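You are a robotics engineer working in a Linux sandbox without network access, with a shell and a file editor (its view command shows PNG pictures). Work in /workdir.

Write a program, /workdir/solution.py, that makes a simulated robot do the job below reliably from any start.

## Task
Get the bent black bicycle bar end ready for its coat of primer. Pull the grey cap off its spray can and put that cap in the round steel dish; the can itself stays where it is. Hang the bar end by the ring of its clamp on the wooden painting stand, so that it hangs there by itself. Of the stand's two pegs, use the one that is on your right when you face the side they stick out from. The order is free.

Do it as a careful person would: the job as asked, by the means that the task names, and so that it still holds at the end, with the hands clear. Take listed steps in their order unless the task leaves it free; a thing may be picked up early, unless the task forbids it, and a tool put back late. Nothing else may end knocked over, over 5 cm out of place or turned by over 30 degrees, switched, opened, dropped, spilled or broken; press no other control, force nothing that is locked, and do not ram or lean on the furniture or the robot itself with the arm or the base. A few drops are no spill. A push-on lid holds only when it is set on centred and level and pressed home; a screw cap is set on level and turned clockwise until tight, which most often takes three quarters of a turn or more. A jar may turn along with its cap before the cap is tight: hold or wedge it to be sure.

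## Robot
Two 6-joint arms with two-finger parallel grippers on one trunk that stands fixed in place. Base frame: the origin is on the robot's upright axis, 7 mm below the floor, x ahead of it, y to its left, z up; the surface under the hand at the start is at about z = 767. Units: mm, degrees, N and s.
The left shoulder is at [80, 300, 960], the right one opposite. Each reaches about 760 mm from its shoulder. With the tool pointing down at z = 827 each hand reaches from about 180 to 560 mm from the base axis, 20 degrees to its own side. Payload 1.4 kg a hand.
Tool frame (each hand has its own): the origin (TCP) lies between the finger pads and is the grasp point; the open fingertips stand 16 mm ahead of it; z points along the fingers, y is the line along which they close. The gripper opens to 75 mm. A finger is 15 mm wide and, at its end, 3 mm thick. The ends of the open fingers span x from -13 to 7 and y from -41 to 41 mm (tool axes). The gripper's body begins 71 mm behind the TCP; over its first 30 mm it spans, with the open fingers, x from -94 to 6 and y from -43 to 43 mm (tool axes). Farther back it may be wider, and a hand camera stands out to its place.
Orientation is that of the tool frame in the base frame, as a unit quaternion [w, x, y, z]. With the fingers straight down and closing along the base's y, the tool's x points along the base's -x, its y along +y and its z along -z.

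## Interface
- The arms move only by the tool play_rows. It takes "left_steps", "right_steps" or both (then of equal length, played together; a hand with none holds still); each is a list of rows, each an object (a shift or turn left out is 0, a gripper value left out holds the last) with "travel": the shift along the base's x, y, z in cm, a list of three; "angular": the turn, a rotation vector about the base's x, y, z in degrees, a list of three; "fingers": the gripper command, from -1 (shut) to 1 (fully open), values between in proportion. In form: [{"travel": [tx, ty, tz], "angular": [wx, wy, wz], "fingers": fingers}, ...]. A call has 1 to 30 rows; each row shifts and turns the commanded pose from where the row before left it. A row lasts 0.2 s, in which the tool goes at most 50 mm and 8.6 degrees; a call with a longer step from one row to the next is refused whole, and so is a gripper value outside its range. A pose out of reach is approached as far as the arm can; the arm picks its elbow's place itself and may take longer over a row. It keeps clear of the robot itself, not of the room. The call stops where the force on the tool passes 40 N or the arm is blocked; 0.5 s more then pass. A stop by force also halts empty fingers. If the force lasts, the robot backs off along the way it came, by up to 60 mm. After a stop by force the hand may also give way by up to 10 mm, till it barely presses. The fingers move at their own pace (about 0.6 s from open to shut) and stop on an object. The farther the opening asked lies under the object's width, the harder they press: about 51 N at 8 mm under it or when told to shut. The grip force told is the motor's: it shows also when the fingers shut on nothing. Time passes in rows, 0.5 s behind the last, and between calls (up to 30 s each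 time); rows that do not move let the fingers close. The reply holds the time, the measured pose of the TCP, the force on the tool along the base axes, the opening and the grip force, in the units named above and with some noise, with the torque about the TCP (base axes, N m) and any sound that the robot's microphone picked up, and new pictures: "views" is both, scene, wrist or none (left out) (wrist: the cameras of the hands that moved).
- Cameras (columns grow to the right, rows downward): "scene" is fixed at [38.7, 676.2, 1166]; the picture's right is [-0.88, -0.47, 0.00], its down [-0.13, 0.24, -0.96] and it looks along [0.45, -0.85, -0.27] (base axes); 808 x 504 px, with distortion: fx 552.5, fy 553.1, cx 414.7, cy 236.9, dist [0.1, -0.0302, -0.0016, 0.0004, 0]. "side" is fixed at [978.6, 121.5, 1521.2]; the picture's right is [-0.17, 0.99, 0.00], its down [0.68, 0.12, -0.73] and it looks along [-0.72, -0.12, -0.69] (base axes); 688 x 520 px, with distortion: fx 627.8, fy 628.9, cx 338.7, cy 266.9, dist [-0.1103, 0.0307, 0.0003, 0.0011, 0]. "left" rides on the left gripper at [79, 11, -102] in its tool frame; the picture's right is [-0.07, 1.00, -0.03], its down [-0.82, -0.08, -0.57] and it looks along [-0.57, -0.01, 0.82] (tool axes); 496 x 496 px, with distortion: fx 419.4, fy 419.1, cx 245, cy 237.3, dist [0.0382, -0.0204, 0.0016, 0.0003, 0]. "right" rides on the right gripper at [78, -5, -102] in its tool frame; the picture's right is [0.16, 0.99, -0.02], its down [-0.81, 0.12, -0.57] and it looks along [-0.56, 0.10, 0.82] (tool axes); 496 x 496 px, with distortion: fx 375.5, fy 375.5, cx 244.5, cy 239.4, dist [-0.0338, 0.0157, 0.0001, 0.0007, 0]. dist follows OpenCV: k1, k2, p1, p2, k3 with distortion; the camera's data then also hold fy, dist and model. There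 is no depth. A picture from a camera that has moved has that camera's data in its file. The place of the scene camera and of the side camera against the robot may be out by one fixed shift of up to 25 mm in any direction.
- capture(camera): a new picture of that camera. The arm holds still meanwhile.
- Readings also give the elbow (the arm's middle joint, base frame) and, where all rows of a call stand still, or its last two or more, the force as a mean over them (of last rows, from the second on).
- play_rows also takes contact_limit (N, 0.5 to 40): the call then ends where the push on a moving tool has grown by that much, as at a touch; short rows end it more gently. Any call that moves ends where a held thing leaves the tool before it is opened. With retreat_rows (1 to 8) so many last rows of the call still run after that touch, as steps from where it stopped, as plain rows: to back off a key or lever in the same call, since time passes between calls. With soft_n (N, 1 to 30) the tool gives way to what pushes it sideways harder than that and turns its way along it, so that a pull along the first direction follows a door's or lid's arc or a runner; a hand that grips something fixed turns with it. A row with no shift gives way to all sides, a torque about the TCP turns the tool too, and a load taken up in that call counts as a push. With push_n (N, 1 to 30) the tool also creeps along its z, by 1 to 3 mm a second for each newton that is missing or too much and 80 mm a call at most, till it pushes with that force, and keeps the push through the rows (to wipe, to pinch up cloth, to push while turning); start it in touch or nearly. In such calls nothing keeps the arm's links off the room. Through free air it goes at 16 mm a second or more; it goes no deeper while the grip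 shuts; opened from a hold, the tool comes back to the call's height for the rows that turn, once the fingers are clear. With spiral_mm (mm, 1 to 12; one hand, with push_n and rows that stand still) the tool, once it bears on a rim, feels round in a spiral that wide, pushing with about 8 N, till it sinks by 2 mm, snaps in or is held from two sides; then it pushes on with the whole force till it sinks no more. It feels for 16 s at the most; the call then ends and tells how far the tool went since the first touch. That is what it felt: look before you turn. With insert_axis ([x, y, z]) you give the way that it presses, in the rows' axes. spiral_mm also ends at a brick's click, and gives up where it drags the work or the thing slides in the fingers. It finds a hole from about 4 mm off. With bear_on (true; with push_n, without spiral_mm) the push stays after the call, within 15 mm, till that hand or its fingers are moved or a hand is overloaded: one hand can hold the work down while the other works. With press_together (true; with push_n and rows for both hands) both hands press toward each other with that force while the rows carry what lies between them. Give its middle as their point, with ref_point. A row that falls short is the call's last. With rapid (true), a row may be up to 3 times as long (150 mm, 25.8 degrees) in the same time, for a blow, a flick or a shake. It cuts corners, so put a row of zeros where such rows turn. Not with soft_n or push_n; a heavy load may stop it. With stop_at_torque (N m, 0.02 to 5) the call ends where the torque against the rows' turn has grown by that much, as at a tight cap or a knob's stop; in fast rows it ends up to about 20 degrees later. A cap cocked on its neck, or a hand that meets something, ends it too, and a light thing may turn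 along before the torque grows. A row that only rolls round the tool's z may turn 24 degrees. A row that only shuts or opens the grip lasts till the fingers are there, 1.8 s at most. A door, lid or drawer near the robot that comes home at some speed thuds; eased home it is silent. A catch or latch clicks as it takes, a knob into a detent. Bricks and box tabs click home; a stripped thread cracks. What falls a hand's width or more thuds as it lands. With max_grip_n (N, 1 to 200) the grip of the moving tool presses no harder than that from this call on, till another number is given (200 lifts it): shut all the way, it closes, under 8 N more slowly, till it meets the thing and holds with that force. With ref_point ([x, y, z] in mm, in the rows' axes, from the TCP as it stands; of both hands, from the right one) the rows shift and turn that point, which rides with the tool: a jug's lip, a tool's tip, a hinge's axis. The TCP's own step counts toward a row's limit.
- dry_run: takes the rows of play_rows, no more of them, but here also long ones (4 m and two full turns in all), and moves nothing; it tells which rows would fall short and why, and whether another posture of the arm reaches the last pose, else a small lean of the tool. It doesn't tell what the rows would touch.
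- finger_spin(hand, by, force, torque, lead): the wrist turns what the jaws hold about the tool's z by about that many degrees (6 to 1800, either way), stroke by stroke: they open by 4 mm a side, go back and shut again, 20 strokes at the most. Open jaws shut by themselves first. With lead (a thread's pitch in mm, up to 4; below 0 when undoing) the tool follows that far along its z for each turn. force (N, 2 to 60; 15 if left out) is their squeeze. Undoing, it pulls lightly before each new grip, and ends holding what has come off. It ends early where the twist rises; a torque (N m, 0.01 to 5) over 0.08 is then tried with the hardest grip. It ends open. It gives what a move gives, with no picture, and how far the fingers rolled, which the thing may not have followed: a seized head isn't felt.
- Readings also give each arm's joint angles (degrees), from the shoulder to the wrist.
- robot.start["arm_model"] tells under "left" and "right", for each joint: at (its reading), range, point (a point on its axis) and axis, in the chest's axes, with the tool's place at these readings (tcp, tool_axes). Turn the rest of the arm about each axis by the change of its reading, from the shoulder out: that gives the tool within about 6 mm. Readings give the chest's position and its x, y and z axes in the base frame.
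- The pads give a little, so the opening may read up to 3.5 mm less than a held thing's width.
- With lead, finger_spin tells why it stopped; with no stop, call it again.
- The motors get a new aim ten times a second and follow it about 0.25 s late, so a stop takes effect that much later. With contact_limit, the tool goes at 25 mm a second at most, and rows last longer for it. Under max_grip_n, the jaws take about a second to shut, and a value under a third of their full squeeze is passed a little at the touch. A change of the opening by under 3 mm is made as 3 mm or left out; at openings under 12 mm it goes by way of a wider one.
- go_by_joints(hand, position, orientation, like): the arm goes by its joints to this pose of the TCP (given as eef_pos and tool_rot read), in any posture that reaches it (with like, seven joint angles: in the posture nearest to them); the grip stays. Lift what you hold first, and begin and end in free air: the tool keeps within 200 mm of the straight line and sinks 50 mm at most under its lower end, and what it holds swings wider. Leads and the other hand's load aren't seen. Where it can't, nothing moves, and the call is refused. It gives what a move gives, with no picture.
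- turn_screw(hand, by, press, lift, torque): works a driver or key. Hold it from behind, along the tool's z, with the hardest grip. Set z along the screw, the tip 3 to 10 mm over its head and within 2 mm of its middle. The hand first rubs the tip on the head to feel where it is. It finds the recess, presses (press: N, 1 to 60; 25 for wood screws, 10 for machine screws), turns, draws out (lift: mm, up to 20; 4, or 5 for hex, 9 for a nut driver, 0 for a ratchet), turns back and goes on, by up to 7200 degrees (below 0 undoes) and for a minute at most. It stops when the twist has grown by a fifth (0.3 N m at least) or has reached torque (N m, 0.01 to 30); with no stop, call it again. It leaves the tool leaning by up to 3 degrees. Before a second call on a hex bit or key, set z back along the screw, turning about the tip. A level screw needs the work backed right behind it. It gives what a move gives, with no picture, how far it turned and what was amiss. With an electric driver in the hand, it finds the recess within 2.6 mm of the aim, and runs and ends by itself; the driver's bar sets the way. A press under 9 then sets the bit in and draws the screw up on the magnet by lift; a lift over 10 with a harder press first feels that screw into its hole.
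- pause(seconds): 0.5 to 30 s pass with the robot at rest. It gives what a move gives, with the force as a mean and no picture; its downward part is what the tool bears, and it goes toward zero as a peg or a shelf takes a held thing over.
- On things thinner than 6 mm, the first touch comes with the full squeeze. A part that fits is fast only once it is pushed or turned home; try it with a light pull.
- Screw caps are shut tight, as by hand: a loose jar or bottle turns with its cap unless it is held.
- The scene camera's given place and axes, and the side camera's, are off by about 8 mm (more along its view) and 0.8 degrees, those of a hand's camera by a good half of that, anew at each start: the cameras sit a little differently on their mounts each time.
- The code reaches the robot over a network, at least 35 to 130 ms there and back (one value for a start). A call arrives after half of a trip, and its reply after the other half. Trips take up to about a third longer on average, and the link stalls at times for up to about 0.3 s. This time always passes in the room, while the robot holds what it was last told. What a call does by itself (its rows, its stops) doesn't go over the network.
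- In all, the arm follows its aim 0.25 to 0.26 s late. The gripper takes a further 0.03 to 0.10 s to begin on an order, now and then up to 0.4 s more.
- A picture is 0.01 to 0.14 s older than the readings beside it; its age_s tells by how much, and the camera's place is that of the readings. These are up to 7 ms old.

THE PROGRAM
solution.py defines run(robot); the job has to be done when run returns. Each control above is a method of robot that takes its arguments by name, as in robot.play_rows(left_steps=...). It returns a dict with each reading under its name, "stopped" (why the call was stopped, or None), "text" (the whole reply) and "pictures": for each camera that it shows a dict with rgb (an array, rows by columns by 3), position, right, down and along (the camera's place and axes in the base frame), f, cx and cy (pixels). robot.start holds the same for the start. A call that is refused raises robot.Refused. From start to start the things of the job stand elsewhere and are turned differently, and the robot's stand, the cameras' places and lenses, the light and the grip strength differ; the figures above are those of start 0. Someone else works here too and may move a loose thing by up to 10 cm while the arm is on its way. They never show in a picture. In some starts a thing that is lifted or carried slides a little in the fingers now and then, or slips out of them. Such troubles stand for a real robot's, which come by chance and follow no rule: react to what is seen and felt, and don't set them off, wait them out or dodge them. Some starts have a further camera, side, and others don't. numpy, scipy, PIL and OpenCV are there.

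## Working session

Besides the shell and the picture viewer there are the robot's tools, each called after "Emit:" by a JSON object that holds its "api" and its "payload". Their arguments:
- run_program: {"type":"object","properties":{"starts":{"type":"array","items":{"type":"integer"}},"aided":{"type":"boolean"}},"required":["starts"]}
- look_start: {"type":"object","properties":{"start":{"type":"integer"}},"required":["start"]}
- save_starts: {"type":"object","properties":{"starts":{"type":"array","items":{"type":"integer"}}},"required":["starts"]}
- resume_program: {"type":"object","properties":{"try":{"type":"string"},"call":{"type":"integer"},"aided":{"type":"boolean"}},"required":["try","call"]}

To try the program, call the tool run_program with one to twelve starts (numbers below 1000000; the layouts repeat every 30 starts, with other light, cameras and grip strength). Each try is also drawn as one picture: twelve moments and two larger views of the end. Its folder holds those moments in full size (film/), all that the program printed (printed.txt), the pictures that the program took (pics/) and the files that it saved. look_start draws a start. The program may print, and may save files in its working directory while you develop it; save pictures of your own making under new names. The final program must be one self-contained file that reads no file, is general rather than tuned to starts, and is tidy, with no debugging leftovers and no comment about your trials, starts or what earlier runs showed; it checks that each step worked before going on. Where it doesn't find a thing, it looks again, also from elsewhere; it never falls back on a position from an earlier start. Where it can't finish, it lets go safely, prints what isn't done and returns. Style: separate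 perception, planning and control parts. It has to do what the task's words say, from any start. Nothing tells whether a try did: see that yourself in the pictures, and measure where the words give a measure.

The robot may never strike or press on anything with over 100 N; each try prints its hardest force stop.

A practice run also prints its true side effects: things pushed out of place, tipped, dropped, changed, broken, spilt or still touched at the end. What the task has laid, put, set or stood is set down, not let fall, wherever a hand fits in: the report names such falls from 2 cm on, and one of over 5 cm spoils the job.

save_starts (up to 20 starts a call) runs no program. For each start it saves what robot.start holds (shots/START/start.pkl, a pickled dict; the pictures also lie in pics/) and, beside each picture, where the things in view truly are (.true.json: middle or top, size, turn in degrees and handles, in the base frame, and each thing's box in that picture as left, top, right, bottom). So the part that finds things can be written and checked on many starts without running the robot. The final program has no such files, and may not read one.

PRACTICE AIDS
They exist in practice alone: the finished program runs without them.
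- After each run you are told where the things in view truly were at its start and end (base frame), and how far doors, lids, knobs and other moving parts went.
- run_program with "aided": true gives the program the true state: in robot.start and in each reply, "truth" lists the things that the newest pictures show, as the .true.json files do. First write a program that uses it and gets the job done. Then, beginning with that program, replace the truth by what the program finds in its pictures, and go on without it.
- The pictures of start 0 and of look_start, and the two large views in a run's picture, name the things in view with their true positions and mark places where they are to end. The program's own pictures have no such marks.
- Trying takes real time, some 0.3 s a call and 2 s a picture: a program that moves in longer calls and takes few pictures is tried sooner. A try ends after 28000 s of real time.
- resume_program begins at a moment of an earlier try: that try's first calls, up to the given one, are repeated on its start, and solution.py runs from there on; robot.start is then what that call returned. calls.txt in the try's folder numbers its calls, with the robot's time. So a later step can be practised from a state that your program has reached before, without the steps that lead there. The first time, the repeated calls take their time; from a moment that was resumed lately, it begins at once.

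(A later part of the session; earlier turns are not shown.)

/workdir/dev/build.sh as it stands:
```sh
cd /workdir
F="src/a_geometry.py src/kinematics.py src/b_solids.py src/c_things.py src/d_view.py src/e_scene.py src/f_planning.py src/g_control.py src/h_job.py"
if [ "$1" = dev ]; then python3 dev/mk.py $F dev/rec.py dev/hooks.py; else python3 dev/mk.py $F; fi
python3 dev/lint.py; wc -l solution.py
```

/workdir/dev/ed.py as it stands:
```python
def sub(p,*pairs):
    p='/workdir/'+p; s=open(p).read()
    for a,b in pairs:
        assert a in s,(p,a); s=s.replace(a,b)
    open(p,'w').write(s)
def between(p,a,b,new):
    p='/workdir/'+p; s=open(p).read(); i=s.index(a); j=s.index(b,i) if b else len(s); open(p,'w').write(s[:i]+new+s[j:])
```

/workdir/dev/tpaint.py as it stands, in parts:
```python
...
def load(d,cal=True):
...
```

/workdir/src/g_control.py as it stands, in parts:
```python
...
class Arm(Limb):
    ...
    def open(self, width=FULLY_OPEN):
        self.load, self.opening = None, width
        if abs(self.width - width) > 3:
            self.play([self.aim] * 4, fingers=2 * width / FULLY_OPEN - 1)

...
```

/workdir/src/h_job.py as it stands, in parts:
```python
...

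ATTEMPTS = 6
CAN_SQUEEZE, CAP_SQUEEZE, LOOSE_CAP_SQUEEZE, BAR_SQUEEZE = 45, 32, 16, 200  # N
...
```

View /workdir/runs/026_start254/film.png

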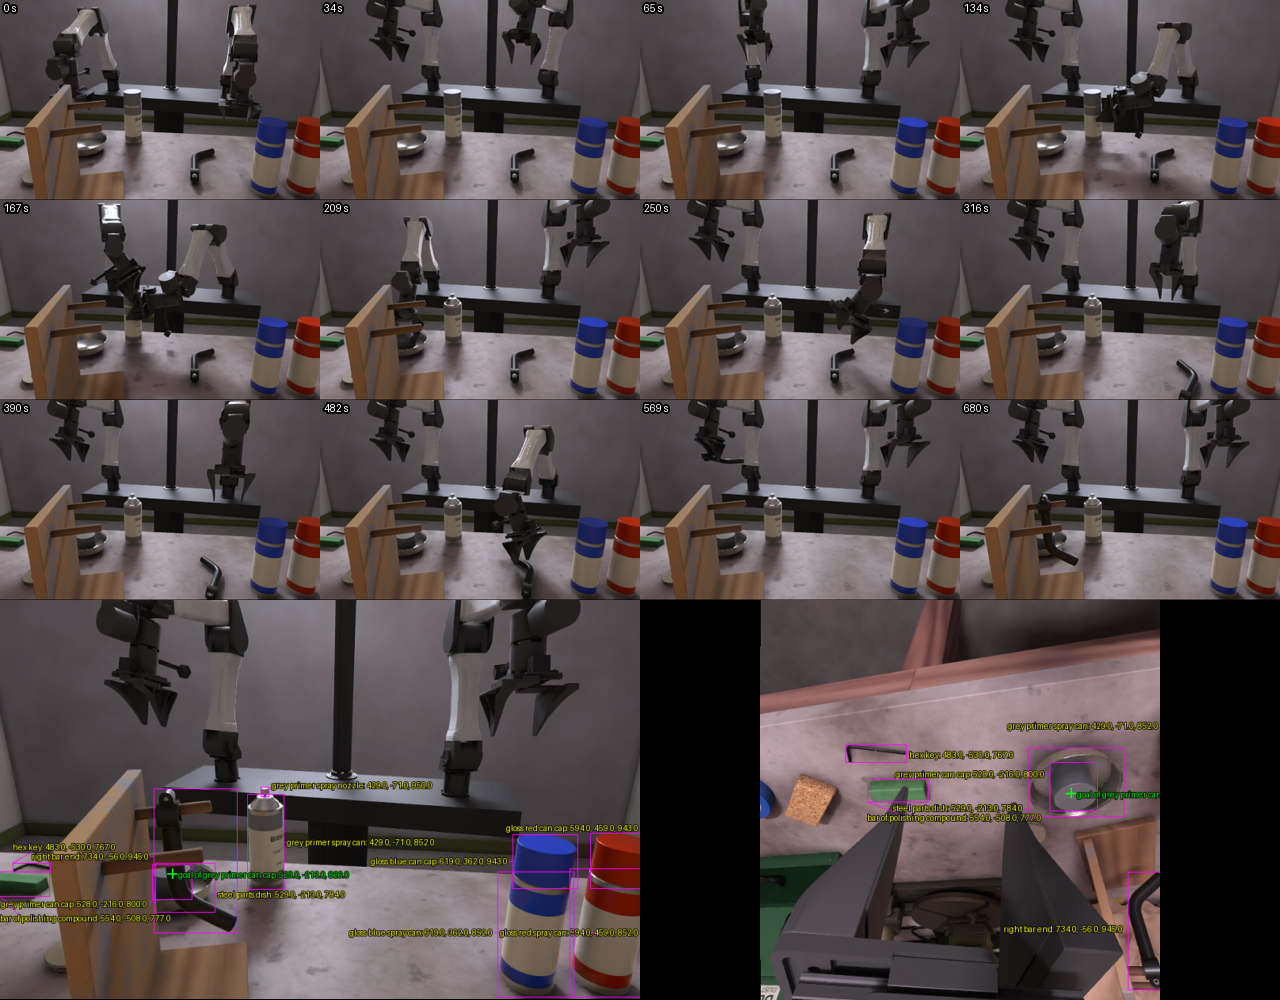

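```bash
cd /workdir && grep -n "PLAN bar" -A22 runs/026_start254/log.txt | grep -v "slow" | cut -c1-190 | head -90; echo; grep -n "PLAN bar" -A16 runs/026_start259/log.txt | cut -c1-190 | head -24
```

```text
46:PLAN bar left [138.2 -42.4   7.6] lean,tilt [-16.   26.8] via None
47-   settle l 1 [ 1.5 -0.1  1.4]
48-#85 see l bar end True 0.75/0.84 [621.3 179.5 782.7] d [-1.4  5.3  6.1] tilt 5.6 v26 
49-   settle l 2 [ 0.5 -0.2 -0.2]
50-#89 see l bar end True 0.70/0.73 [622.1 175.7 781.8] d [ 0.7 -4.2 -1.6] tilt 2.6 v27 
51-   settle l 1 [-0.9 -0.1  0.5]
52-   move l [0.7 0.2 2.8]
53-   move l [1.8 0.4 5.6]
54-#95 CLOSE l 21.0 [484.  210.3 786.8]
55-#97 load 0.76/0.68 [-0.3 -1.6 -0.6] [-1.1  0.8  1.1] z10.9 v28
56-#101 SETBACK the left hand lost what it held
57-#105 see r stand True 0.77/0.73 [814.1 -48.5 764.7] d [ 0.6 -0.4 -0.8] tilt 0.2 v29 
58-#109 see l bar end True 0.73/0.92 [702.2 257.9 776.1] d [12.9 98.8 -3.5] tilt 2.6 v30 
59-#111 see l bar end True 0.73/1.00 [704.5 258.  778.7] d [ 2.2 -0.3  2.1] tilt 2.9 v31 confirm
60:PLAN bar left [140.  -41.2  -5.8] lean,tilt [ -0. -28.] via None
61-   settle l 1 [ 0.7 -0.   0.8]
62-#114 see l bar end True 0.77/0.83 [701.  257.8 780.3] d [-3.4  0.4  1.9] tilt 2.7 v32 
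63-   settle l 1 [-0.3 -0.2  1.4]
64-#117 see l bar end True 0.74/0.62 [702. 259. 780.] d [ 1.   1.2 -0.3] tilt 2.6 v33 
65-   settle l 1 [-0.5  0.3 -0.8]
66-   move l [-0.  -0.1  3. ]
67-   move l [-1.7  2.9  6.8]
68-#123 CLOSE l 21.1 [555.2 269.8 783. ]
69-#125 load 0.74/0.49 [ 1.4 -0.2 -2.5] [ 2.3  2.4 -0.8] z7.9 v34
70-WARN turn over
71-#126 SETBACK the left hand lost what it held
72-#130 see r stand True 0.76/0.73 [814.6 -48.4 765.2] d [ 0.4 -0.2  0.5] tilt 0.3 v35 
73-#134 see l bar end True 0.76/1.00 [691.2 224.3 777.2] d [-16.6 -29.3  -3.2] tilt 3.3 v36 
74-#136 see l bar end True 0.73/1.00 [693.  223.9 778.2] d [ 1.8 -0.   1.7] tilt 2.6 v37 confirm
75:PLAN bar left [140.  -41.2  -5.8] lean,tilt [ -0. -28.] via None
76-   settle l 1 [ 0.4 -0.6 -1.7]
77-#139 see l bar end True 0.80/0.78 [691.3 227.7 779.9] d [-1.6  4.1  1.3] tilt 2.9 v38 
78-   settle l 2 [-0.2  0.1 -1.4]
79-#143 see l bar end True 0.73/0.61 [692.3 227.3 780.6] d [ 0.9 -0.2  0.9] tilt 2.7 v39 
80-   settle l 3 [1.7 0.5 0.6]
81-   move l [-0.2 -0.   3.1]
82-   move l [-1.8  2.2  7.2]
83-#151 CLOSE l 21.1 [544.6 221.5 782.3]
84-#152 SETBACK the left hand lost what it held
85-#156 see r stand True 0.77/0.72 [814.6 -48.4 765.2] d [-0.1  0.2  0. ] tilt 0.3 v40 
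86-#160 see l bar end True 0.65/1.00 [684.7 211.1 777.5] d [ -8.8 -23.3  -1.1] tilt 1.8 v41 
87-#162 see l bar end True 0.70/1.00 [685.7 211.8 777.6] d [ 1.1 -0.7 -0.6] tilt 2.2 v42 confirm
88:PLAN bar left [140.  -41.2  -5.9] lean,tilt [ -0. -28.] via None
89-   settle l 1 [-0.7 -1.   0.1]
90-#165 see l bar end True 0.79/0.79 [684.6 216.1 779.6] d [-1.1  4.5  1.3] tilt 2.8 v43 
91-   settle l 1 [0.5 1.4 1.1]
92-#168 see l bar end True 0.71/0.65 [685.4 215.9 779.4] d [ 0.8 -0.1  0.1] tilt 2.6 v44 
93-   settle l 1 [-0.1  1.1  0.3]
94-   move l [-0.   0.2  3.4]
95-   move l [-2.6  1.9  7.6]
96-#174 CLOSE l 21.1 [538.6 192.4 782.4]
97-#176 load 0.80/0.49 [ 3.5 -0.4 -4.1] [ 1.6  2.1 -0.3] z7.1 v45
98-WARN turn over
99-#179 load 0.70/0.49 [ 0. -0.  0.] [-0.  0. -0.] z7.1 v46
100-   settle r 2 [ 0.4 -0.3  1.6]
101-   settle r 1 [ 0.1 -2.1  0.1]
102-#187 CLOSE r 21.1 [ 387.8   24.  1093.4]
103-#194 load 0.67/0.47 [ 0.  0. -0.] [ 0. -0.  0.] z5.2 v47
104-#201 load 0.75/0.47 [0.6 0.9 0.9] [ 0.5 -0.7 -0.7] z6.8 v48
105-PLAN 0 0 0 45 [array([ 189.8, -373.2,   52.3]), array([  80.2, -353.1,  -30.6])]
106-   settle r 3 [ 0.6 -0.2 -0.2]
107-#209 load 0.74/0.47 [ 0. -0. -0.] [-0.  0.  0.] z6.8 v49
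108-#209 REL 2 ring [ -1.7 -40.4  -3.7] dload [-0.1 -1.4 -5.5] [ 0.9 -3.5  1. ] dpeg [-6.8 -1.5  3.5] v50 0.73/0.47 0.77/0.24 v51 0.58/0.52 0.69/0.32 v52 0.58/0.58 0.61/0.27
109-   settle r 3 [-0.4  0.5  0.6]
110-   settle r 2 [0.2 0.1 0.3]

56:PLAN bar left [48.  -1.1  3.8] lean,tilt [-16.  -11.5] via None
57-   settle l 1 [ 0.4 -1.  -0.2]
58-#113 see l bar end True 0.76/0.75 [302.  499.2 777.9] d [-0.  -4.8  3.2] tilt 2.1 v36 
59-   settle l 1 [-0.3 -1.4  0.6]
60-#116 see l bar end True 0.75/0.75 [302.9 498.3 778.5] d [ 0.7 -0.5  0.8] tilt 1.9 v37 
61-   settle l 1 [1.3 0.5 1.2]
62-   move l [-0.3  0.6  6.1]
63-   move l [0.2 1.6 8.7]
64-#122 CLOSE l 21.1 [262.3 474.3 785.5]
65-#124 load 0.82/0.28 [ 2.4 -0.8 -3.3] [-0.9  0.9  0.6] z4.8 v38
66-#128 SETBACK the left hand lost what it held
67-#132 see r stand True 0.77/0.71 [573.5 420.5 766.5] d [ 0.4  2.1 -1.1] tilt 0.9 v39 
68-#136 see l bar end True 0.83/1.00 [337.6 471.8 776.7] d [25.6  2.6  0.5] tilt 3.1 v40 
69-#139 see l bar end True 0.75/0.94 [339.7 471.3 775.1] d [ 2.1 -0.6 -1.7] tilt 2.1 v41 confirm
70:PLAN bar left [48.  -1.1  4. ] lean,tilt [-16.   0.] via None
71-   settle l 1 [ 0.3 -1.2 -0.4]
72-#142 see l bar end True 0.76/0.70 [339.8 469.4 776.9] d [ 0.1 -1.9  2. ] tilt 2.0 v42 
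73-   settle l 1 [-0.5  0.4  0.6]
74-#145 see l bar end True 0.73/0.71 [336.6 470.4 780.4] d [-3.4  1.6  4.2] tilt 1.3 v43 
75-   settle l 1 [-0.4 -0.3 -0.1]
76-   move l [-0.1  0.9  2.2]
77-   move l [-0.   0.9  4.6]
78-#151 CLOSE l 21.1 [288.9 463.  783.8]
79-#153 load 0.69/0.36 [0. 0. 0.] [ 0. -0.  0.] z4.8 v44
```

```bash
cd /workdir && cat dev/rec.py; sed -n '95,103p;120,128p;147,154p' runs/026_start254/calls.txt | cut -c1-250
```

```text
import pickle, time as _time
LOG=open('log.txt','w')
np.set_printoptions(suppress=True,precision=1,linewidth=200)
def say(*a): print(*a,file=LOG,flush=True)
class Rec:
    """Records every call."""
    def __init__(s,robot):
        s._r=robot; s.start=robot.start; s.Refused=robot.Refused; s.calls=[]; s.T={}; s.upd(robot.start); s.tag=''
    def upd(s,r):
        for t in r.get('truth',[]): s.T[t['name']]=t
    def __getattr__(s,n):
        f=getattr(s._r,n)
        def g(**kw):
            r=f(**kw); s.calls.append((n,kw,r,s.tag)); s.upd(r); return r
        return g
    def save(s): pickle.dump((s.start,s.calls),open('calls.pkl','wb'))
95 270.9 s play_rows
96 275.3 s play_rows
97 275.4 s capture
98 281.5 s play_rows
99 281.6 s capture
100 287.6 s play_rows
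101 290.6 s play_rows
102 292.1 s play_rows
103 298.0 s play_rows
120 345.8 s play_rows
121 348.2 s play_rows
122 350.6 s play_rows
123 352.8 s play_rows
124 356.9 s play_rows
125 357.0 s capture
126 361.6 s play_rows
127 363.2 s play_rows
128 369.9 s play_rows
147 421.4 s play_rows
148 423.0 s play_rows
149 425.0 s play_rows
150 427.4 s play_rows
151 429.8 s play_rows
152 433.3 s play_rows
153 434.9 s play_rows
154 440.8 s play_rows
```

```bash
cd /workdir && python3 - <<'E'
import pickle,glob
for run,ns in (('026_start254',(100,101,126,152)),('026_start259',(128,))):
    st,calls=pickle.load(open(f'runs/{run}/calls.pkl','rb'))
    for n in ns:
        name,kw,r,_=calls[n-1]
        print(run,n,name,len(kw.get('left_steps',[])),r['stopped'],r.get('heard'),r['left_eef_pos'],r['left_gripper_width'],r['left_gripper_force'])
E
grep -l "lost what it held" runs/0{16,17,18,22,23,24,25,26}*/printed.txt | while read f; do echo $f $(grep -c "lost what" $f) $(grep "lost what" $f | cut -c12-30 | sort -u | tr '\n' '|'); done
```

```text
026_start254 100 play_rows 0 None None [477.9, 208.7, 857.0] 21.0 53.0
026_start254 101 play_rows 30 stopped in row 11 (left hand): the held thing left the tool; the commanded pose is now the measured one thud [552.0, 204.4, 869.3] 0.0 35.8
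026_start254 126 play_rows 17 stopped in row 7 (left hand): the held thing left the tool; the commanded pose is now the measured one None [562.6, 255.9, 854.3] 0.0 40.7
026_start254 152 play_rows 18 stopped in row 14 (left hand): the held thing left the tool; the commanded pose is now the measured one None [547.0, 219.4, 845.4] 0.0 40.7
026_start259 128 play_rows 17 stopped in row 6 (left hand): the held thing left the tool; the commanded pose is now the measured one None [264.5, 480.3, 851.0] 0.0 44.8
runs/016_start128/printed.txt 1 hanging the bar end|
runs/016_start129/printed.txt 1 hanging the bar end|
runs/018_start133/printed.txt 1 hanging the bar end|
runs/026_start254/printed.txt 3 hanging the bar end|
runs/026_start259/printed.txt 1 hanging the bar end|
```

```bash
cd /workdir/dev && python3 - <<'E'
from ed import *
sub('src/h_job.py',("ATTEMPTS = 6","ATTEMPTS = 8"))
E
cd /workdir && sh dev/build.sh && grep -nE "open\(['\"]|pickle|say\(|imwrite|truth|TODO|start [0-9]" solution.py; grep -n "print(" solution.py; python3 -c "import solution; print(solution.run)"; cp solution.py dev/final_v1.py
```

```text
2260 solution.py
2243:            print(f"Setback in {step.goal}: {setback}.")
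2259:    print("Not done: " + "; ".join(undone) + "." if undone else "The job is done.")
<function run at 0x7f1658f745e0>
```

Emit:
{"api": "run_program", "payload": {"starts": [257,258,263,265,266,264,268,244,247,240]}}

```text
start 257: the program ran to its end; ended at 430 s after 157 calls; force stops 0; side effects: none; picture: runs/027_start257/film.png
truly, at the start (base frame, mm): grey primer spray can middle [461.0, -34.0, 850.0], turned 37.0 degrees; grey primer can cap middle [461.0, -34.0, 941.0], turned 37.0 degrees; steel parts dish middle [449.0, -240.0, 783.0], turned 61.0 degrees; right bar end middle [515.0, 251.0, 776.0], turned 174.0 degrees; right dowel top [671.0, -61.0, 1022.0], turned -157.0 degrees; polishing mop middle [563.0, -328.0, 785.0], turned -121.0 degrees; bar of polishing compound middle [451.0, -467.0, 775.0], turned -90.0 degrees; gloss blue spray can middle [594.0, 379.0, 850.0], turned -33.0 degrees; gloss blue can cap middle [594.0, 379.0, 941.0], turned -33.0 degrees; hex key middle [355.0, -497.0, 765.0], turned -73.0 degrees; pinch bolt middle [602.0, 213.0, 783.0], turned 174.0 degrees; gloss red spray can middle [596.0, 507.0, 850.0], turned -67.0 degrees; sanding block middle [508.0, -587.0, 777.0], turned -121.0 degrees; blue rag middle [790.0, 264.0, 763.0], its own corners [[708.0, 330.0, 763.0], [724.0, 182.0, 763.0], [872.0, 198.0, 763.0], [856.0, 345.0, 763.0]], 100% lying open; painting stand middle [736.0, -33.0, 907.0], turned -157.0 degrees
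truly, at the end (base frame, mm): grey primer spray can middle [462.0, -34.0, 850.0], turned 38.0 degrees; grey primer can cap middle [452.0, -241.0, 799.0], turned -33.0 degrees; steel parts dish middle [450.0, -240.0, 783.0], turned 61.0 degrees; right bar end middle [673.0, -64.0, 941.0], turned 85.0 degrees; right dowel top [671.0, -61.0, 1022.0], turned -157.0 degrees; hex key middle [355.0, -497.0, 765.0], turned -73.0 degrees; gloss blue can cap middle [594.0, 379.0, 941.0], turned -33.0 degrees; bar of polishing compound middle [451.0, -467.0, 775.0], turned -90.0 degrees; gloss blue spray can middle [594.0, 379.0, 850.0], turned -33.0 degrees; grey primer spray nozzle middle [462.0, -34.0, 947.0], slid to -0.0 (shut 0.0, open 3.0); polishing mop middle [563.0, -328.0, 785.0], turned -121.0 degrees; sanding block middle [508.0, -587.0, 777.0], turned -121.0 degrees
truly, parts that move: grey primer spray nozzle slides from 0 (shut) to 3 (open) mm: -0 at the start, -0 to -0 on the way, -0 at the end; table vice screw turns from -634 (shut) to 2336 (open) degrees: 0 at the start, 0 to 0 on the way, 0 at the end; table vice jaw slides from -7 (shut) to 26 (open) mm: 0 at the start, 0 to 0 on the way, 0 at the end; drill table slides from 0 (shut) to 200 (open) mm: -0 at the start, -0 to -0 on the way, -0 at the end
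The job is done.

start 258: the program ran to its end; ended at 511 s after 168 calls; force stops 0; side effects: none; picture: runs/027_start258/film.png
truly, at the start (base frame, mm): grey primer spray can middle [435.0, 96.0, 848.0], turned -26.0 degrees; grey primer can cap middle [435.0, 96.0, 940.0], turned -26.0 degrees; steel parts dish middle [376.0, -188.0, 782.0], turned -146.0 degrees; right bar end middle [529.0, 261.0, 775.0], turned 176.0 degrees; right dowel top [679.0, -37.0, 1021.0], turned -160.0 degrees; bar of polishing compound middle [437.0, -420.0, 773.0], turned -98.0 degrees; hex key middle [305.0, -415.0, 763.0], turned 81.0 degrees; polishing mop middle [563.0, -228.0, 784.0], turned -68.0 degrees; gloss blue spray can middle [595.0, 412.0, 848.0], turned -136.0 degrees; gloss blue can cap middle [595.0, 412.0, 940.0], turned -136.0 degrees; pinch bolt middle [617.0, 227.0, 782.0], turned 176.0 degrees; sanding block middle [393.0, -577.0, 776.0], turned -52.0 degrees; gloss red spray can middle [616.0, 514.0, 848.0], turned -151.0 degrees; gloss red can cap middle [616.0, 514.0, 940.0], turned -151.0 degrees; blue rag middle [799.0, 277.0, 762.0], its own corners [[720.0, 347.0, 762.0], [729.0, 198.0, 762.0], [878.0, 207.0, 762.0], [869.0, 355.0, 762.0]], 100% lying open; painting stand middle [745.0, -13.0, 906.0], turned -160.0 degrees
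truly, at the end (base frame, mm): grey primer spray can middle [435.0, 97.0, 848.0], turned -26.0 degrees; grey primer can cap middle [377.0, -194.0, 797.0], turned -9.0 degrees; steel parts dish middle [376.0, -188.0, 782.0], turned -146.0 degrees; right bar end middle [673.0, -16.0, 941.0], turned 84.0 degrees; right dowel top [679.0, -37.0, 1021.0], turned -160.0 degrees; hex key middle [305.0, -415.0, 763.0], turned 81.0 degrees; bar of polishing compound middle [437.0, -420.0, 773.0], turned -98.0 degrees; grey primer spray nozzle middle [435.0, 97.0, 946.0], slid to -0.0 (shut 0.0, open 3.0); gloss blue can cap middle [595.0, 412.0, 940.0], turned -136.0 degrees; sanding block middle [393.0, -577.0, 776.0], turned -52.0 degrees; gloss red can cap middle [616.0, 514.0, 940.0], turned -151.0 degrees; gloss blue spray can middle [595.0, 412.0, 848.0], turned -136.0 degrees; gloss red spray can middle [616.0, 514.0, 848.0], turned -151.0 degrees; polishing mop middle [563.0, -228.0, 784.0], turned -68.0 degrees
truly, parts that move: table vice screw turns from -634 (shut) to 2336 (open) degrees: 0 at the start, 0 to 0 on the way, 0 at the end; grey primer spray nozzle slides from 0 (shut) to 3 (open) mm: -0 at the start, -0 to -0 on the way, -0 at the end; drill table slides from 0 (shut) to 200 (open) mm: -0 at the start, -0 to -0 on the way, -0 at the end
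The job is done.

start 263: the program ran to its end; ended at 524 s after 181 calls; force stops 0; side effects: none; picture: runs/027_start263/film.png
truly, at the start (base frame, mm): grey primer spray can middle [492.0, 43.0, 853.0], turned -40.0 degrees; grey primer can cap middle [492.0, 43.0, 945.0], turned -40.0 degrees; steel parts dish middle [369.0, -210.0, 787.0], turned -47.0 degrees; right bar end middle [494.0, 216.0, 780.0], turned 178.0 degrees; right dowel top [641.0, -111.0, 1026.0], turned -160.0 degrees; gloss blue spray can middle [576.0, 353.0, 853.0], turned -129.0 degrees; gloss blue can cap middle [576.0, 353.0, 945.0], turned -129.0 degrees; bar of polishing compound middle [421.0, -504.0, 778.0], turned -91.0 degrees; gloss red spray can middle [568.0, 466.0, 853.0], turned -58.0 degrees; polishing mop middle [609.0, -350.0, 789.0], turned -102.0 degrees; gloss red can cap middle [568.0, 466.0, 945.0], turned -58.0 degrees; painting stand middle [707.0, -87.0, 911.0], turned -160.0 degrees; blue rag middle [767.0, 218.0, 767.0], its own corners [[686.0, 286.0, 767.0], [699.0, 137.0, 767.0], [848.0, 150.0, 767.0], [835.0, 298.0, 767.0]], 100% lying open
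truly, at the end (base frame, mm): grey primer spray can middle [493.0, 43.0, 853.0], turned -40.0 degrees; grey primer can cap middle [369.0, -212.0, 803.0], turned -70.0 degrees; steel parts dish middle [369.0, -210.0, 787.0], turned -47.0 degrees; right bar end middle [640.0, -102.0, 945.0], turned 64.0 degrees; right dowel top [641.0, -111.0, 1026.0], turned -160.0 degrees; gloss blue can cap middle [576.0, 353.0, 945.0], turned -129.0 degrees; gloss red can cap middle [568.0, 466.0, 945.0], turned -58.0 degrees; bar of polishing compound middle [421.0, -504.0, 778.0], turned -91.0 degrees; hex key middle [341.0, -555.0, 768.0], turned -147.0 degrees; gloss blue spray can middle [576.0, 353.0, 853.0], turned -129.0 degrees; gloss red spray can middle [568.0, 466.0, 853.0], turned -58.0 degrees; sanding block middle [351.0, -645.0, 781.0], turned -147.0 degrees; grey primer spray nozzle middle [493.0, 43.0, 951.0], slid to -0.0 (shut 0.0, open 3.0); pinch bolt middle [645.0, -132.0, 1035.0], turned 65.0 degrees; polishing mop middle [609.0, -350.0, 789.0], turned -102.0 degrees
truly, parts that move: table vice screw turns from -634 (shut) to 2336 (open) degrees: 0 at the start, 0 to 0 on the way, 0 at the end; grey primer spray nozzle slides from 0 (shut) to 3 (open) mm: -0 at the start, -0 to -0 on the way, -0 at the end
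The job is done.

start 265: the program ran to its end; ended at 400 s after 144 calls; force stops 0; side effects: none; picture: runs/027_start265/film.png
truly, at the start (base frame, mm): grey primer spray can middle [330.0, -72.0, 839.0], turned -135.0 degrees; grey primer can cap middle [330.0, -72.0, 930.0], turned -135.0 degrees; steel parts dish middle [370.0, -256.0, 773.0], turned 154.0 degrees; right bar end middle [501.0, 260.0, 766.0], turned 174.0 degrees; right dowel top [634.0, -44.0, 1012.0], turned -161.0 degrees; polishing mop middle [512.0, -294.0, 774.0], turned -93.0 degrees; bar of polishing compound middle [384.0, -427.0, 764.0], turned -88.0 degrees; hex key middle [304.0, -393.0, 754.0], turned 108.0 degrees; gloss blue spray can middle [580.0, 399.0, 839.0], turned -125.0 degrees; gloss blue can cap middle [580.0, 399.0, 930.0], turned -125.0 degrees; pinch bolt middle [587.0, 222.0, 772.0], turned 174.0 degrees; gloss red spray can middle [590.0, 505.0, 839.0], turned -38.0 degrees; gloss red can cap middle [590.0, 505.0, 930.0], turned -38.0 degrees; sanding block middle [428.0, -573.0, 766.0], turned -91.0 degrees; painting stand middle [701.0, -22.0, 896.0], turned -161.0 degrees; blue rag middle [780.0, 257.0, 752.0], its own corners [[703.0, 330.0, 752.0], [707.0, 180.0, 752.0], [856.0, 185.0, 752.0], [853.0, 333.0, 752.0]], 100% lying open
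truly, at the end (base frame, mm): grey primer spray can middle [331.0, -72.0, 839.0], turned -135.0 degrees; grey primer can cap middle [370.0, -257.0, 788.0], turned 148.0 degrees; steel parts dish middle [370.0, -256.0, 773.0], turned 154.0 degrees; right bar end middle [632.0, -30.0, 931.0], turned 64.0 degrees; right dowel top [634.0, -44.0, 1012.0], turned -161.0 degrees; hex key middle [304.0, -393.0, 754.0], turned 108.0 degrees; bar of polishing compound middle [384.0, -427.0, 764.0], turned -88.0 degrees; gloss blue can cap middle [580.0, 399.0, 930.0], turned -125.0 degrees; grey primer spray nozzle middle [331.0, -72.0, 936.0], slid to -0.0 (shut 0.0, open 3.0); gloss red can cap middle [590.0, 505.0, 930.0], turned -38.0 degrees; gloss blue spray can middle [580.0, 399.0, 839.0], turned -125.0 degrees; sanding block middle [428.0, -573.0, 766.0], turned -91.0 degrees; polishing mop middle [512.0, -294.0, 774.0], turned -93.0 degrees; gloss red spray can middle [590.0, 505.0, 839.0], turned -38.0 degrees
truly, parts that move: table vice screw turns from -634 (shut) to 2336 (open) degrees: 0 at the start, 0 to 0 on the way, 0 at the end; grey primer spray nozzle slides from 0 (shut) to 3 (open) mm: -0 at the start, -0 to -0 on the way, -0 at the end; drill table slides from 0 (shut) to 200 (open) mm: -0 at the start, -0 to -0 on the way, -0 at the end
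The job is done.

start 266: the program ran to its end; ended at 443 s after 152 calls; force stops 0; side effects: none; picture: runs/027_start266/film.png
truly, at the start (base frame, mm): grey primer spray can middle [453.0, -87.0, 841.0], turned -21.0 degrees; grey primer can cap middle [453.0, -87.0, 933.0], turned -21.0 degrees; steel parts dish middle [607.0, -222.0, 774.0], turned -97.0 degrees; right bar end middle [444.0, 173.0, 768.0], turned -135.0 degrees; right dowel top [735.0, 61.0, 1014.0], turned -116.0 degrees; gloss blue spray can middle [400.0, 324.0, 841.0], turned -104.0 degrees; gloss blue can cap middle [400.0, 324.0, 933.0], turned -104.0 degrees; pinch bolt middle [528.0, 216.0, 775.0], turned -135.0 degrees; blue rag middle [617.0, 374.0, 755.0], its own corners [[511.0, 364.0, 755.0], [626.0, 269.0, 755.0], [721.0, 383.0, 755.0], [608.0, 478.0, 755.0]], 100% lying open; gloss red spray can middle [312.0, 417.0, 841.0], turned -30.0 degrees; gloss red can cap middle [312.0, 417.0, 933.0], turned -30.0 degrees; painting stand middle [765.0, 124.0, 899.0], turned -116.0 degrees; hex key middle [764.0, -422.0, 756.0], turned -38.0 degrees
truly, at the end (base frame, mm): grey primer spray can middle [452.0, -87.0, 841.0], turned -21.0 degrees; grey primer can cap middle [610.0, -230.0, 790.0], turned -89.0 degrees; steel parts dish middle [607.0, -222.0, 774.0], turned -97.0 degrees; right bar end middle [716.0, 71.0, 934.0], turned 136.0 degrees; right dowel top [735.0, 61.0, 1014.0], turned -116.0 degrees; gloss red can cap middle [312.0, 417.0, 933.0], turned -30.0 degrees; gloss blue can cap middle [400.0, 324.0, 933.0], turned -104.0 degrees; gloss red spray can middle [312.0, 417.0, 841.0], turned -30.0 degrees; gloss blue spray can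 middle [400.0, 324.0, 841.0], turned -104.0 degrees; grey primer spray nozzle middle [452.0, -87.0, 939.0], slid to -0.0 (shut 0.0, open 3.0)
truly, parts that move: grey primer spray nozzle slides from 0 (shut) to 3 (open) mm: -0 at the start, -0 to -0 on the way, -0 at the end
The job is done.

start 264: the program ran to its end; ended at 479 s after 166 calls; force stops 0; side effects: none; picture: runs/027_start264/film.png
truly, at the start (base frame, mm): grey primer spray can middle [584.0, -66.0, 838.0], turned 104.0 degrees; grey primer can cap middle [584.0, -66.0, 929.0], turned 104.0 degrees; steel parts dish middle [595.0, -229.0, 772.0], turned -120.0 degrees; right bar end middle [394.0, 205.0, 765.0], turned -135.0 degrees; right dowel top [707.0, 97.0, 1011.0], turned -117.0 degrees; pinch bolt middle [478.0, 249.0, 771.0], turned -135.0 degrees; gloss blue spray can middle [370.0, 383.0, 838.0], turned -46.0 degrees; gloss blue can cap middle [370.0, 383.0, 929.0], turned -46.0 degrees; blue rag middle [588.0, 411.0, 751.0], its own corners [[482.0, 408.0, 751.0], [590.0, 305.0, 751.0], [693.0, 413.0, 751.0], [586.0, 516.0, 751.0]], 100% lying open; gloss red spray can middle [268.0, 466.0, 838.0], turned -40.0 degrees; gloss red can cap middle [268.0, 466.0, 929.0], turned -40.0 degrees; painting stand middle [738.0, 160.0, 895.0], turned -117.0 degrees; hex key middle [727.0, -405.0, 753.0], turned -26.0 degrees; bar of polishing compound middle [805.0, -352.0, 763.0], turned -45.0 degrees
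truly, at the end (base frame, mm): grey primer spray can middle [584.0, -66.0, 838.0], turned 104.0 degrees; grey primer can cap middle [600.0, -229.0, 788.0], turned 78.0 degrees; steel parts dish middle [595.0, -229.0, 772.0], turned -120.0 degrees; right bar end middle [687.0, 108.0, 931.0], turned 127.0 degrees; right dowel top [707.0, 97.0, 1011.0], turned -117.0 degrees; gloss blue can cap middle [370.0, 383.0, 929.0], turned -46.0 degrees; gloss red can cap middle [268.0, 466.0, 929.0], turned -40.0 degrees; gloss blue spray can middle [370.0, 383.0, 838.0], turned -46.0 degrees; gloss red spray can middle [268.0, 466.0, 838.0], turned -40.0 degrees; blue rag middle [588.0, 411.0, 751.0], its own corners [[482.0, 408.0, 751.0], [590.0, 305.0, 751.0], [693.0, 413.0, 751.0], [586.0, 516.0, 751.0]], 100% lying open; grey primer spray nozzle middle [584.0, -66.0, 935.0], slid to -0.0 (shut 0.0, open 3.0)
truly, parts that move: grey primer spray nozzle slides from 0 (shut) to 3 (open) mm: -0 at the start, -0 to -0 on the way, -0 at the end
Setback in hanging the bar end on the right peg: the left hand lost what it held.
The job is done.

start 268: the program ran to its end; ended at 425 s after 150 calls; force stops 0; side effects: none; picture: runs/027_start268/film.png
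truly, at the start (base frame, mm): grey primer spray can middle [448.0, 12.0, 848.0], turned -58.0 degrees; grey primer can cap middle [448.0, 12.0, 940.0], turned -58.0 degrees; steel parts dish middle [356.0, -257.0, 782.0], turned 72.0 degrees; right bar end middle [447.0, 257.0, 775.0], turned -175.0 degrees; right dowel top [607.0, -41.0, 1021.0], turned -159.0 degrees; gloss blue spray can middle [511.0, 400.0, 848.0], turned -57.0 degrees; gloss blue can cap middle [511.0, 400.0, 940.0], turned -57.0 degrees; bar of polishing compound middle [416.0, -441.0, 773.0], turned -86.0 degrees; pinch bolt middle [539.0, 236.0, 781.0], turned -175.0 degrees; hex key middle [337.0, -455.0, 763.0], turned -76.0 degrees; polishing mop middle [579.0, -344.0, 784.0], turned -49.0 degrees; gloss red spray can middle [518.0, 522.0, 848.0], turned -27.0 degrees; gloss red can cap middle [518.0, 522.0, 940.0], turned -27.0 degrees; blue rag middle [724.0, 280.0, 762.0], its own corners [[639.0, 344.0, 762.0], [660.0, 196.0, 762.0], [808.0, 217.0, 762.0], [788.0, 363.0, 762.0]], 100% lying open; painting stand middle [672.0, -16.0, 906.0], turned -159.0 degrees; table vice screw middle [817.0, -388.0, 952.0], turned to 0.0 degrees (shut -634.0, open 2336.0)
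truly, at the end (base frame, mm): grey primer spray can middle [449.0, 12.0, 848.0], turned -58.0 degrees; grey primer can cap middle [360.0, -263.0, 798.0], turned -48.0 degrees; steel parts dish middle [356.0, -257.0, 782.0], turned 72.0 degrees; right bar end middle [600.0, -19.0, 941.0], turned 85.0 degrees; right dowel top [607.0, -41.0, 1021.0], turned -159.0 degrees; gloss blue can cap middle [511.0, 400.0, 940.0], turned -57.0 degrees; gloss red can cap middle [518.0, 522.0, 940.0], turned -27.0 degrees; gloss blue spray can middle [511.0, 400.0, 848.0], turned -57.0 degrees; hex key middle [337.0, -455.0, 763.0], turned -76.0 degrees; bar of polishing compound middle [416.0, -441.0, 773.0], turned -86.0 degrees; gloss red spray can middle [518.0, 522.0, 848.0], turned -27.0 degrees; sanding block middle [384.0, -606.0, 776.0], turned -89.0 degrees; grey primer spray nozzle middle [449.0, 12.0, 946.0], slid to -0.0 (shut 0.0, open 3.0); polishing mop middle [579.0, -344.0, 784.0], turned -49.0 degrees
truly, parts that move: table vice screw turns from -634 (shut) to 2336 (open) degrees: 0 at the start, 0 to 0 on the way, 0 at the end; grey primer spray nozzle slides from 0 (shut) to 3 (open) mm: -0 at the start, -0 to -0 on the way, -0 at the end; table vice jaw slides from -7 (shut) to 26 (open) mm: 0 at the start, 0 to 0 on the way, 0 at the end
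The job is done.

start 244: the program ran to its end; ended at 645 s after 222 calls; force stops 0; side effects: none; picture: runs/027_start244/film.png
truly, at the start (base frame, mm): grey primer spray can middle [478.0, -42.0, 843.0], turned 70.0 degrees; grey primer can cap middle [478.0, -42.0, 934.0], turned 70.0 degrees; steel parts dish middle [394.0, -269.0, 775.0], turned 5.0 degrees; right bar end middle [498.0, 260.0, 770.0], turned 173.0 degrees; right dowel top [638.0, -47.0, 1016.0], turned -165.0 degrees; bar of polishing compound middle [389.0, -435.0, 768.0], turned -94.0 degrees; polishing mop middle [541.0, -255.0, 778.0], turned -33.0 degrees; gloss blue spray can middle [583.0, 381.0, 843.0], turned -108.0 degrees; gloss blue can cap middle [583.0, 381.0, 934.0], turned -108.0 degrees; hex key middle [305.0, -428.0, 758.0], turned -80.0 degrees; pinch bolt middle [584.0, 220.0, 776.0], turned 173.0 degrees; gloss red spray can middle [585.0, 503.0, 843.0], turned -38.0 degrees; gloss red can cap middle [585.0, 503.0, 934.0], turned -38.0 degrees; sanding block middle [367.0, -620.0, 770.0], turned -129.0 degrees; blue rag middle [765.0, 259.0, 756.0], its own corners [[687.0, 330.0, 756.0], [693.0, 181.0, 756.0], [842.0, 188.0, 756.0], [836.0, 336.0, 756.0]], 100% lying open; painting stand middle [706.0, -28.0, 900.0], turned -165.0 degrees
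truly, at the end (base frame, mm): grey primer spray can middle [479.0, -42.0, 843.0], turned 70.0 degrees; grey primer can cap middle [390.0, -270.0, 791.0], turned 50.0 degrees; steel parts dish middle [394.0, -269.0, 775.0], turned 5.0 degrees; right bar end middle [637.0, -36.0, 935.0], turned 61.0 degrees; right dowel top [638.0, -47.0, 1016.0], turned -165.0 degrees; hex key middle [305.0, -428.0, 758.0], turned -80.0 degrees; bar of polishing compound middle [389.0, -435.0, 768.0], turned -94.0 degrees; gloss blue can cap middle [583.0, 381.0, 934.0], turned -108.0 degrees; gloss red can cap middle [585.0, 503.0, 934.0], turned -38.0 degrees; gloss blue spray can middle [583.0, 381.0, 843.0], turned -108.0 degrees; sanding block middle [367.0, -620.0, 770.0], turned -129.0 degrees; grey primer spray nozzle middle [479.0, -42.0, 940.0], slid to -0.0 (shut 0.0, open 3.0); gloss red spray can middle [585.0, 503.0, 843.0], turned -38.0 degrees; polishing mop middle [541.0, -255.0, 778.0], turned -33.0 degrees
truly, parts that move: table vice screw turns from -634 (shut) to 2336 (open) degrees: 0 at the start, 0 to 0 on the way, 0 at the end; grey primer spray nozzle slides from 0 (shut) to 3 (open) mm: -0 at the start, -0 to -0 on the way, -0 at the end
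Setback in hanging the bar end on the right peg: the left hand lost what it held.
Setback in hanging the bar end on the right peg: the bar end cannot be hung as it lies in the hand.
The job is done.

start 247: the program ran to its end; ended at 518 s after 184 calls; force stops 0; side effects: none; picture: runs/027_start247/film.png
truly, at the start (base frame, mm): grey primer spray can middle [498.0, -28.0, 838.0], turned 160.0 degrees; grey primer can cap middle [498.0, -28.0, 930.0], turned 160.0 degrees; steel parts dish middle [419.0, -165.0, 773.0], turned -80.0 degrees; right bar end middle [542.0, 223.0, 765.0], turned 177.0 degrees; right dowel top [665.0, -81.0, 1011.0], turned -164.0 degrees; hex key middle [363.0, -448.0, 753.0], turned -112.0 degrees; bar of polishing compound middle [436.0, -494.0, 763.0], turned -94.0 degrees; gloss blue spray can middle [620.0, 346.0, 838.0], turned -107.0 degrees; gloss blue can cap middle [620.0, 346.0, 930.0], turned -107.0 degrees; polishing mop middle [625.0, -366.0, 774.0], turned -130.0 degrees; gloss red spray can middle [602.0, 474.0, 838.0], turned -67.0 degrees; gloss red can cap middle [602.0, 474.0, 930.0], turned -67.0 degrees; pinch bolt middle [630.0, 190.0, 772.0], turned 177.0 degrees; sanding block middle [489.0, -643.0, 766.0], turned -62.0 degrees; painting stand middle [732.0, -62.0, 896.0], turned -164.0 degrees; blue rag middle [805.0, 227.0, 752.0], its own corners [[725.0, 297.0, 752.0], [736.0, 148.0, 752.0], [884.0, 159.0, 752.0], [874.0, 306.0, 752.0]], 100% lying open
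truly, at the end (base frame, mm): grey primer spray can middle [498.0, -28.0, 838.0], turned 160.0 degrees; grey primer can cap middle [424.0, -159.0, 788.0], turned 151.0 degrees; steel parts dish middle [419.0, -165.0, 773.0], turned -80.0 degrees; right bar end middle [667.0, -85.0, 929.0], turned 76.0 degrees; right dowel top [665.0, -81.0, 1011.0], turned -164.0 degrees; hex key middle [363.0, -448.0, 753.0], turned -112.0 degrees; gloss red can cap middle [602.0, 474.0, 930.0], turned -67.0 degrees; bar of polishing compound middle [436.0, -494.0, 763.0], turned -94.0 degrees; gloss blue can cap middle [620.0, 346.0, 930.0], turned -107.0 degrees; gloss red spray can middle [602.0, 474.0, 838.0], turned -67.0 degrees; gloss blue spray can middle [620.0, 346.0, 838.0], turned -107.0 degrees; grey primer spray nozzle middle [498.0, -28.0, 936.0], slid to -0.0 (shut 0.0, open 3.0)
truly, parts that move: grey primer spray nozzle slides from 0 (shut) to 3 (open) mm: -0 at the start, -0 to -0 on the way, -0 at the end
The job is done.

start 240: the program ran to its end; ended at 420 s after 147 calls; force stops 0; side effects: none; picture: runs/027_start240/film.png
truly, at the start (base frame, mm): grey primer spray can middle [437.0, 99.0, 854.0], turned -104.0 degrees; grey primer can cap middle [437.0, 99.0, 946.0], turned -104.0 degrees; steel parts dish middle [421.0, -174.0, 787.0], turned 9.0 degrees; right bar end middle [453.0, 267.0, 781.0], turned -173.0 degrees; right dowel top [634.0, -23.0, 1027.0], turned -157.0 degrees; gloss blue spray can middle [529.0, 408.0, 854.0], turned -37.0 degrees; gloss blue can cap middle [529.0, 408.0, 946.0], turned -37.0 degrees; pinch bolt middle [546.0, 249.0, 787.0], turned -173.0 degrees; bar of polishing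 compound middle [448.0, -438.0, 779.0], turned -87.0 degrees; polishing mop middle [548.0, -245.0, 790.0], turned -62.0 degrees; hex key middle [358.0, -503.0, 769.0], turned -62.0 degrees; gloss red spray can middle [518.0, 528.0, 854.0], turned -95.0 degrees; gloss red can cap middle [518.0, 528.0, 946.0], turned -95.0 degrees; blue rag middle [726.0, 295.0, 768.0], its own corners [[639.0, 355.0, 768.0], [666.0, 208.0, 768.0], [813.0, 235.0, 768.0], [786.0, 381.0, 768.0]], 100% lying open; painting stand middle [699.0, 4.0, 912.0], turned -157.0 degrees
truly, at the end (base frame, mm): grey primer spray can middle [437.0, 99.0, 854.0], turned -104.0 degrees; grey primer can cap middle [425.0, -187.0, 803.0], turned -68.0 degrees; steel parts dish middle [421.0, -174.0, 787.0], turned 9.0 degrees; right bar end middle [628.0, -1.0, 947.0], turned 65.0 degrees; right dowel top [634.0, -23.0, 1027.0], turned -157.0 degrees; gloss blue can cap middle [529.0, 408.0, 946.0], turned -37.0 degrees; gloss red can cap middle [518.0, 528.0, 946.0], turned -95.0 degrees; gloss blue spray can middle [529.0, 408.0, 854.0], turned -37.0 degrees; grey primer spray nozzle middle [437.0, 99.0, 952.0], slid to -0.0 (shut 0.0, open 3.0); hex key middle [358.0, -503.0, 769.0], turned -62.0 degrees; bar of polishing compound middle [448.0, -438.0, 779.0], turned -87.0 degrees; gloss red spray can middle [518.0, 528.0, 854.0], turned -95.0 degrees; sanding block middle [421.0, -600.0, 782.0], turned -130.0 degrees; polishing mop middle [548.0, -245.0, 790.0], turned -62.0 degrees
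truly, parts that move: table vice screw turns from -634 (shut) to 2336 (open) degrees: 0 at the start, 0 to 0 on the way, 0 at the end; grey primer spray nozzle slides from 0 (shut) to 3 (open) mm: -0 at the start, -0 to -0 on the way, -0 at the end; drill table slides from 0 (shut) to 200 (open) mm: -0 at the start, -0 to -0 on the way, -0 at the end
The job is done.
```

```bash
cd /workdir && ls runs/027_start257/film | tr '\n' ' '; python3 - <<'E'
import cv2,glob,numpy as np
ims=[]
for d in sorted(glob.glob('runs/027_*')):
    im=cv2.imread(d+'/film.png')[600:,:640]
    f=sorted(glob.glob(d+'/film/*'))
    im=cv2.resize(cv2.imread(d+'/film.png')[400:600,960:],(400,250),interpolation=cv2.INTER_CUBIC)
    cv2.putText(im,d[-3:],(340,20),0,.7,(0,255,255),2); ims.append(im)
ims+=[0*ims[0]]*2
cv2.imwrite('/tmp/ends027.png',np.vstack([np.hstack(ims[i:i+4]) for i in (0,4,8)]))
E
cmp solution.py runs/027_start240/solution.py && echo same
```

```text
00_0s.png 01_24s.png 02_54s.png 03_115s.png 04_141s.png 05_168s.png 06_191s.png 07_228s.png 08_273s.png 09_320s.png 10_376s.png 11_430s.png same
```

View /tmp/ends027.png

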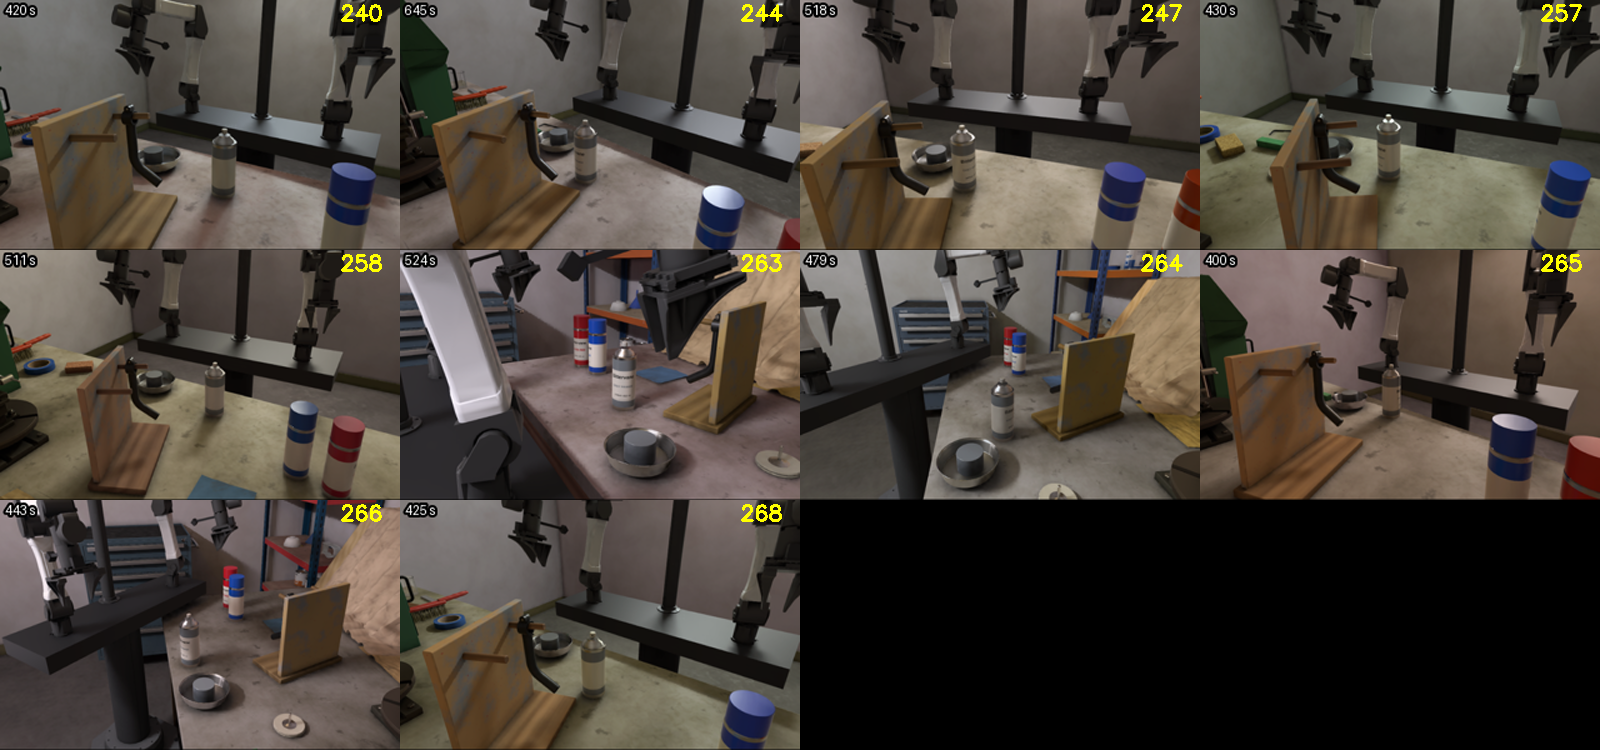

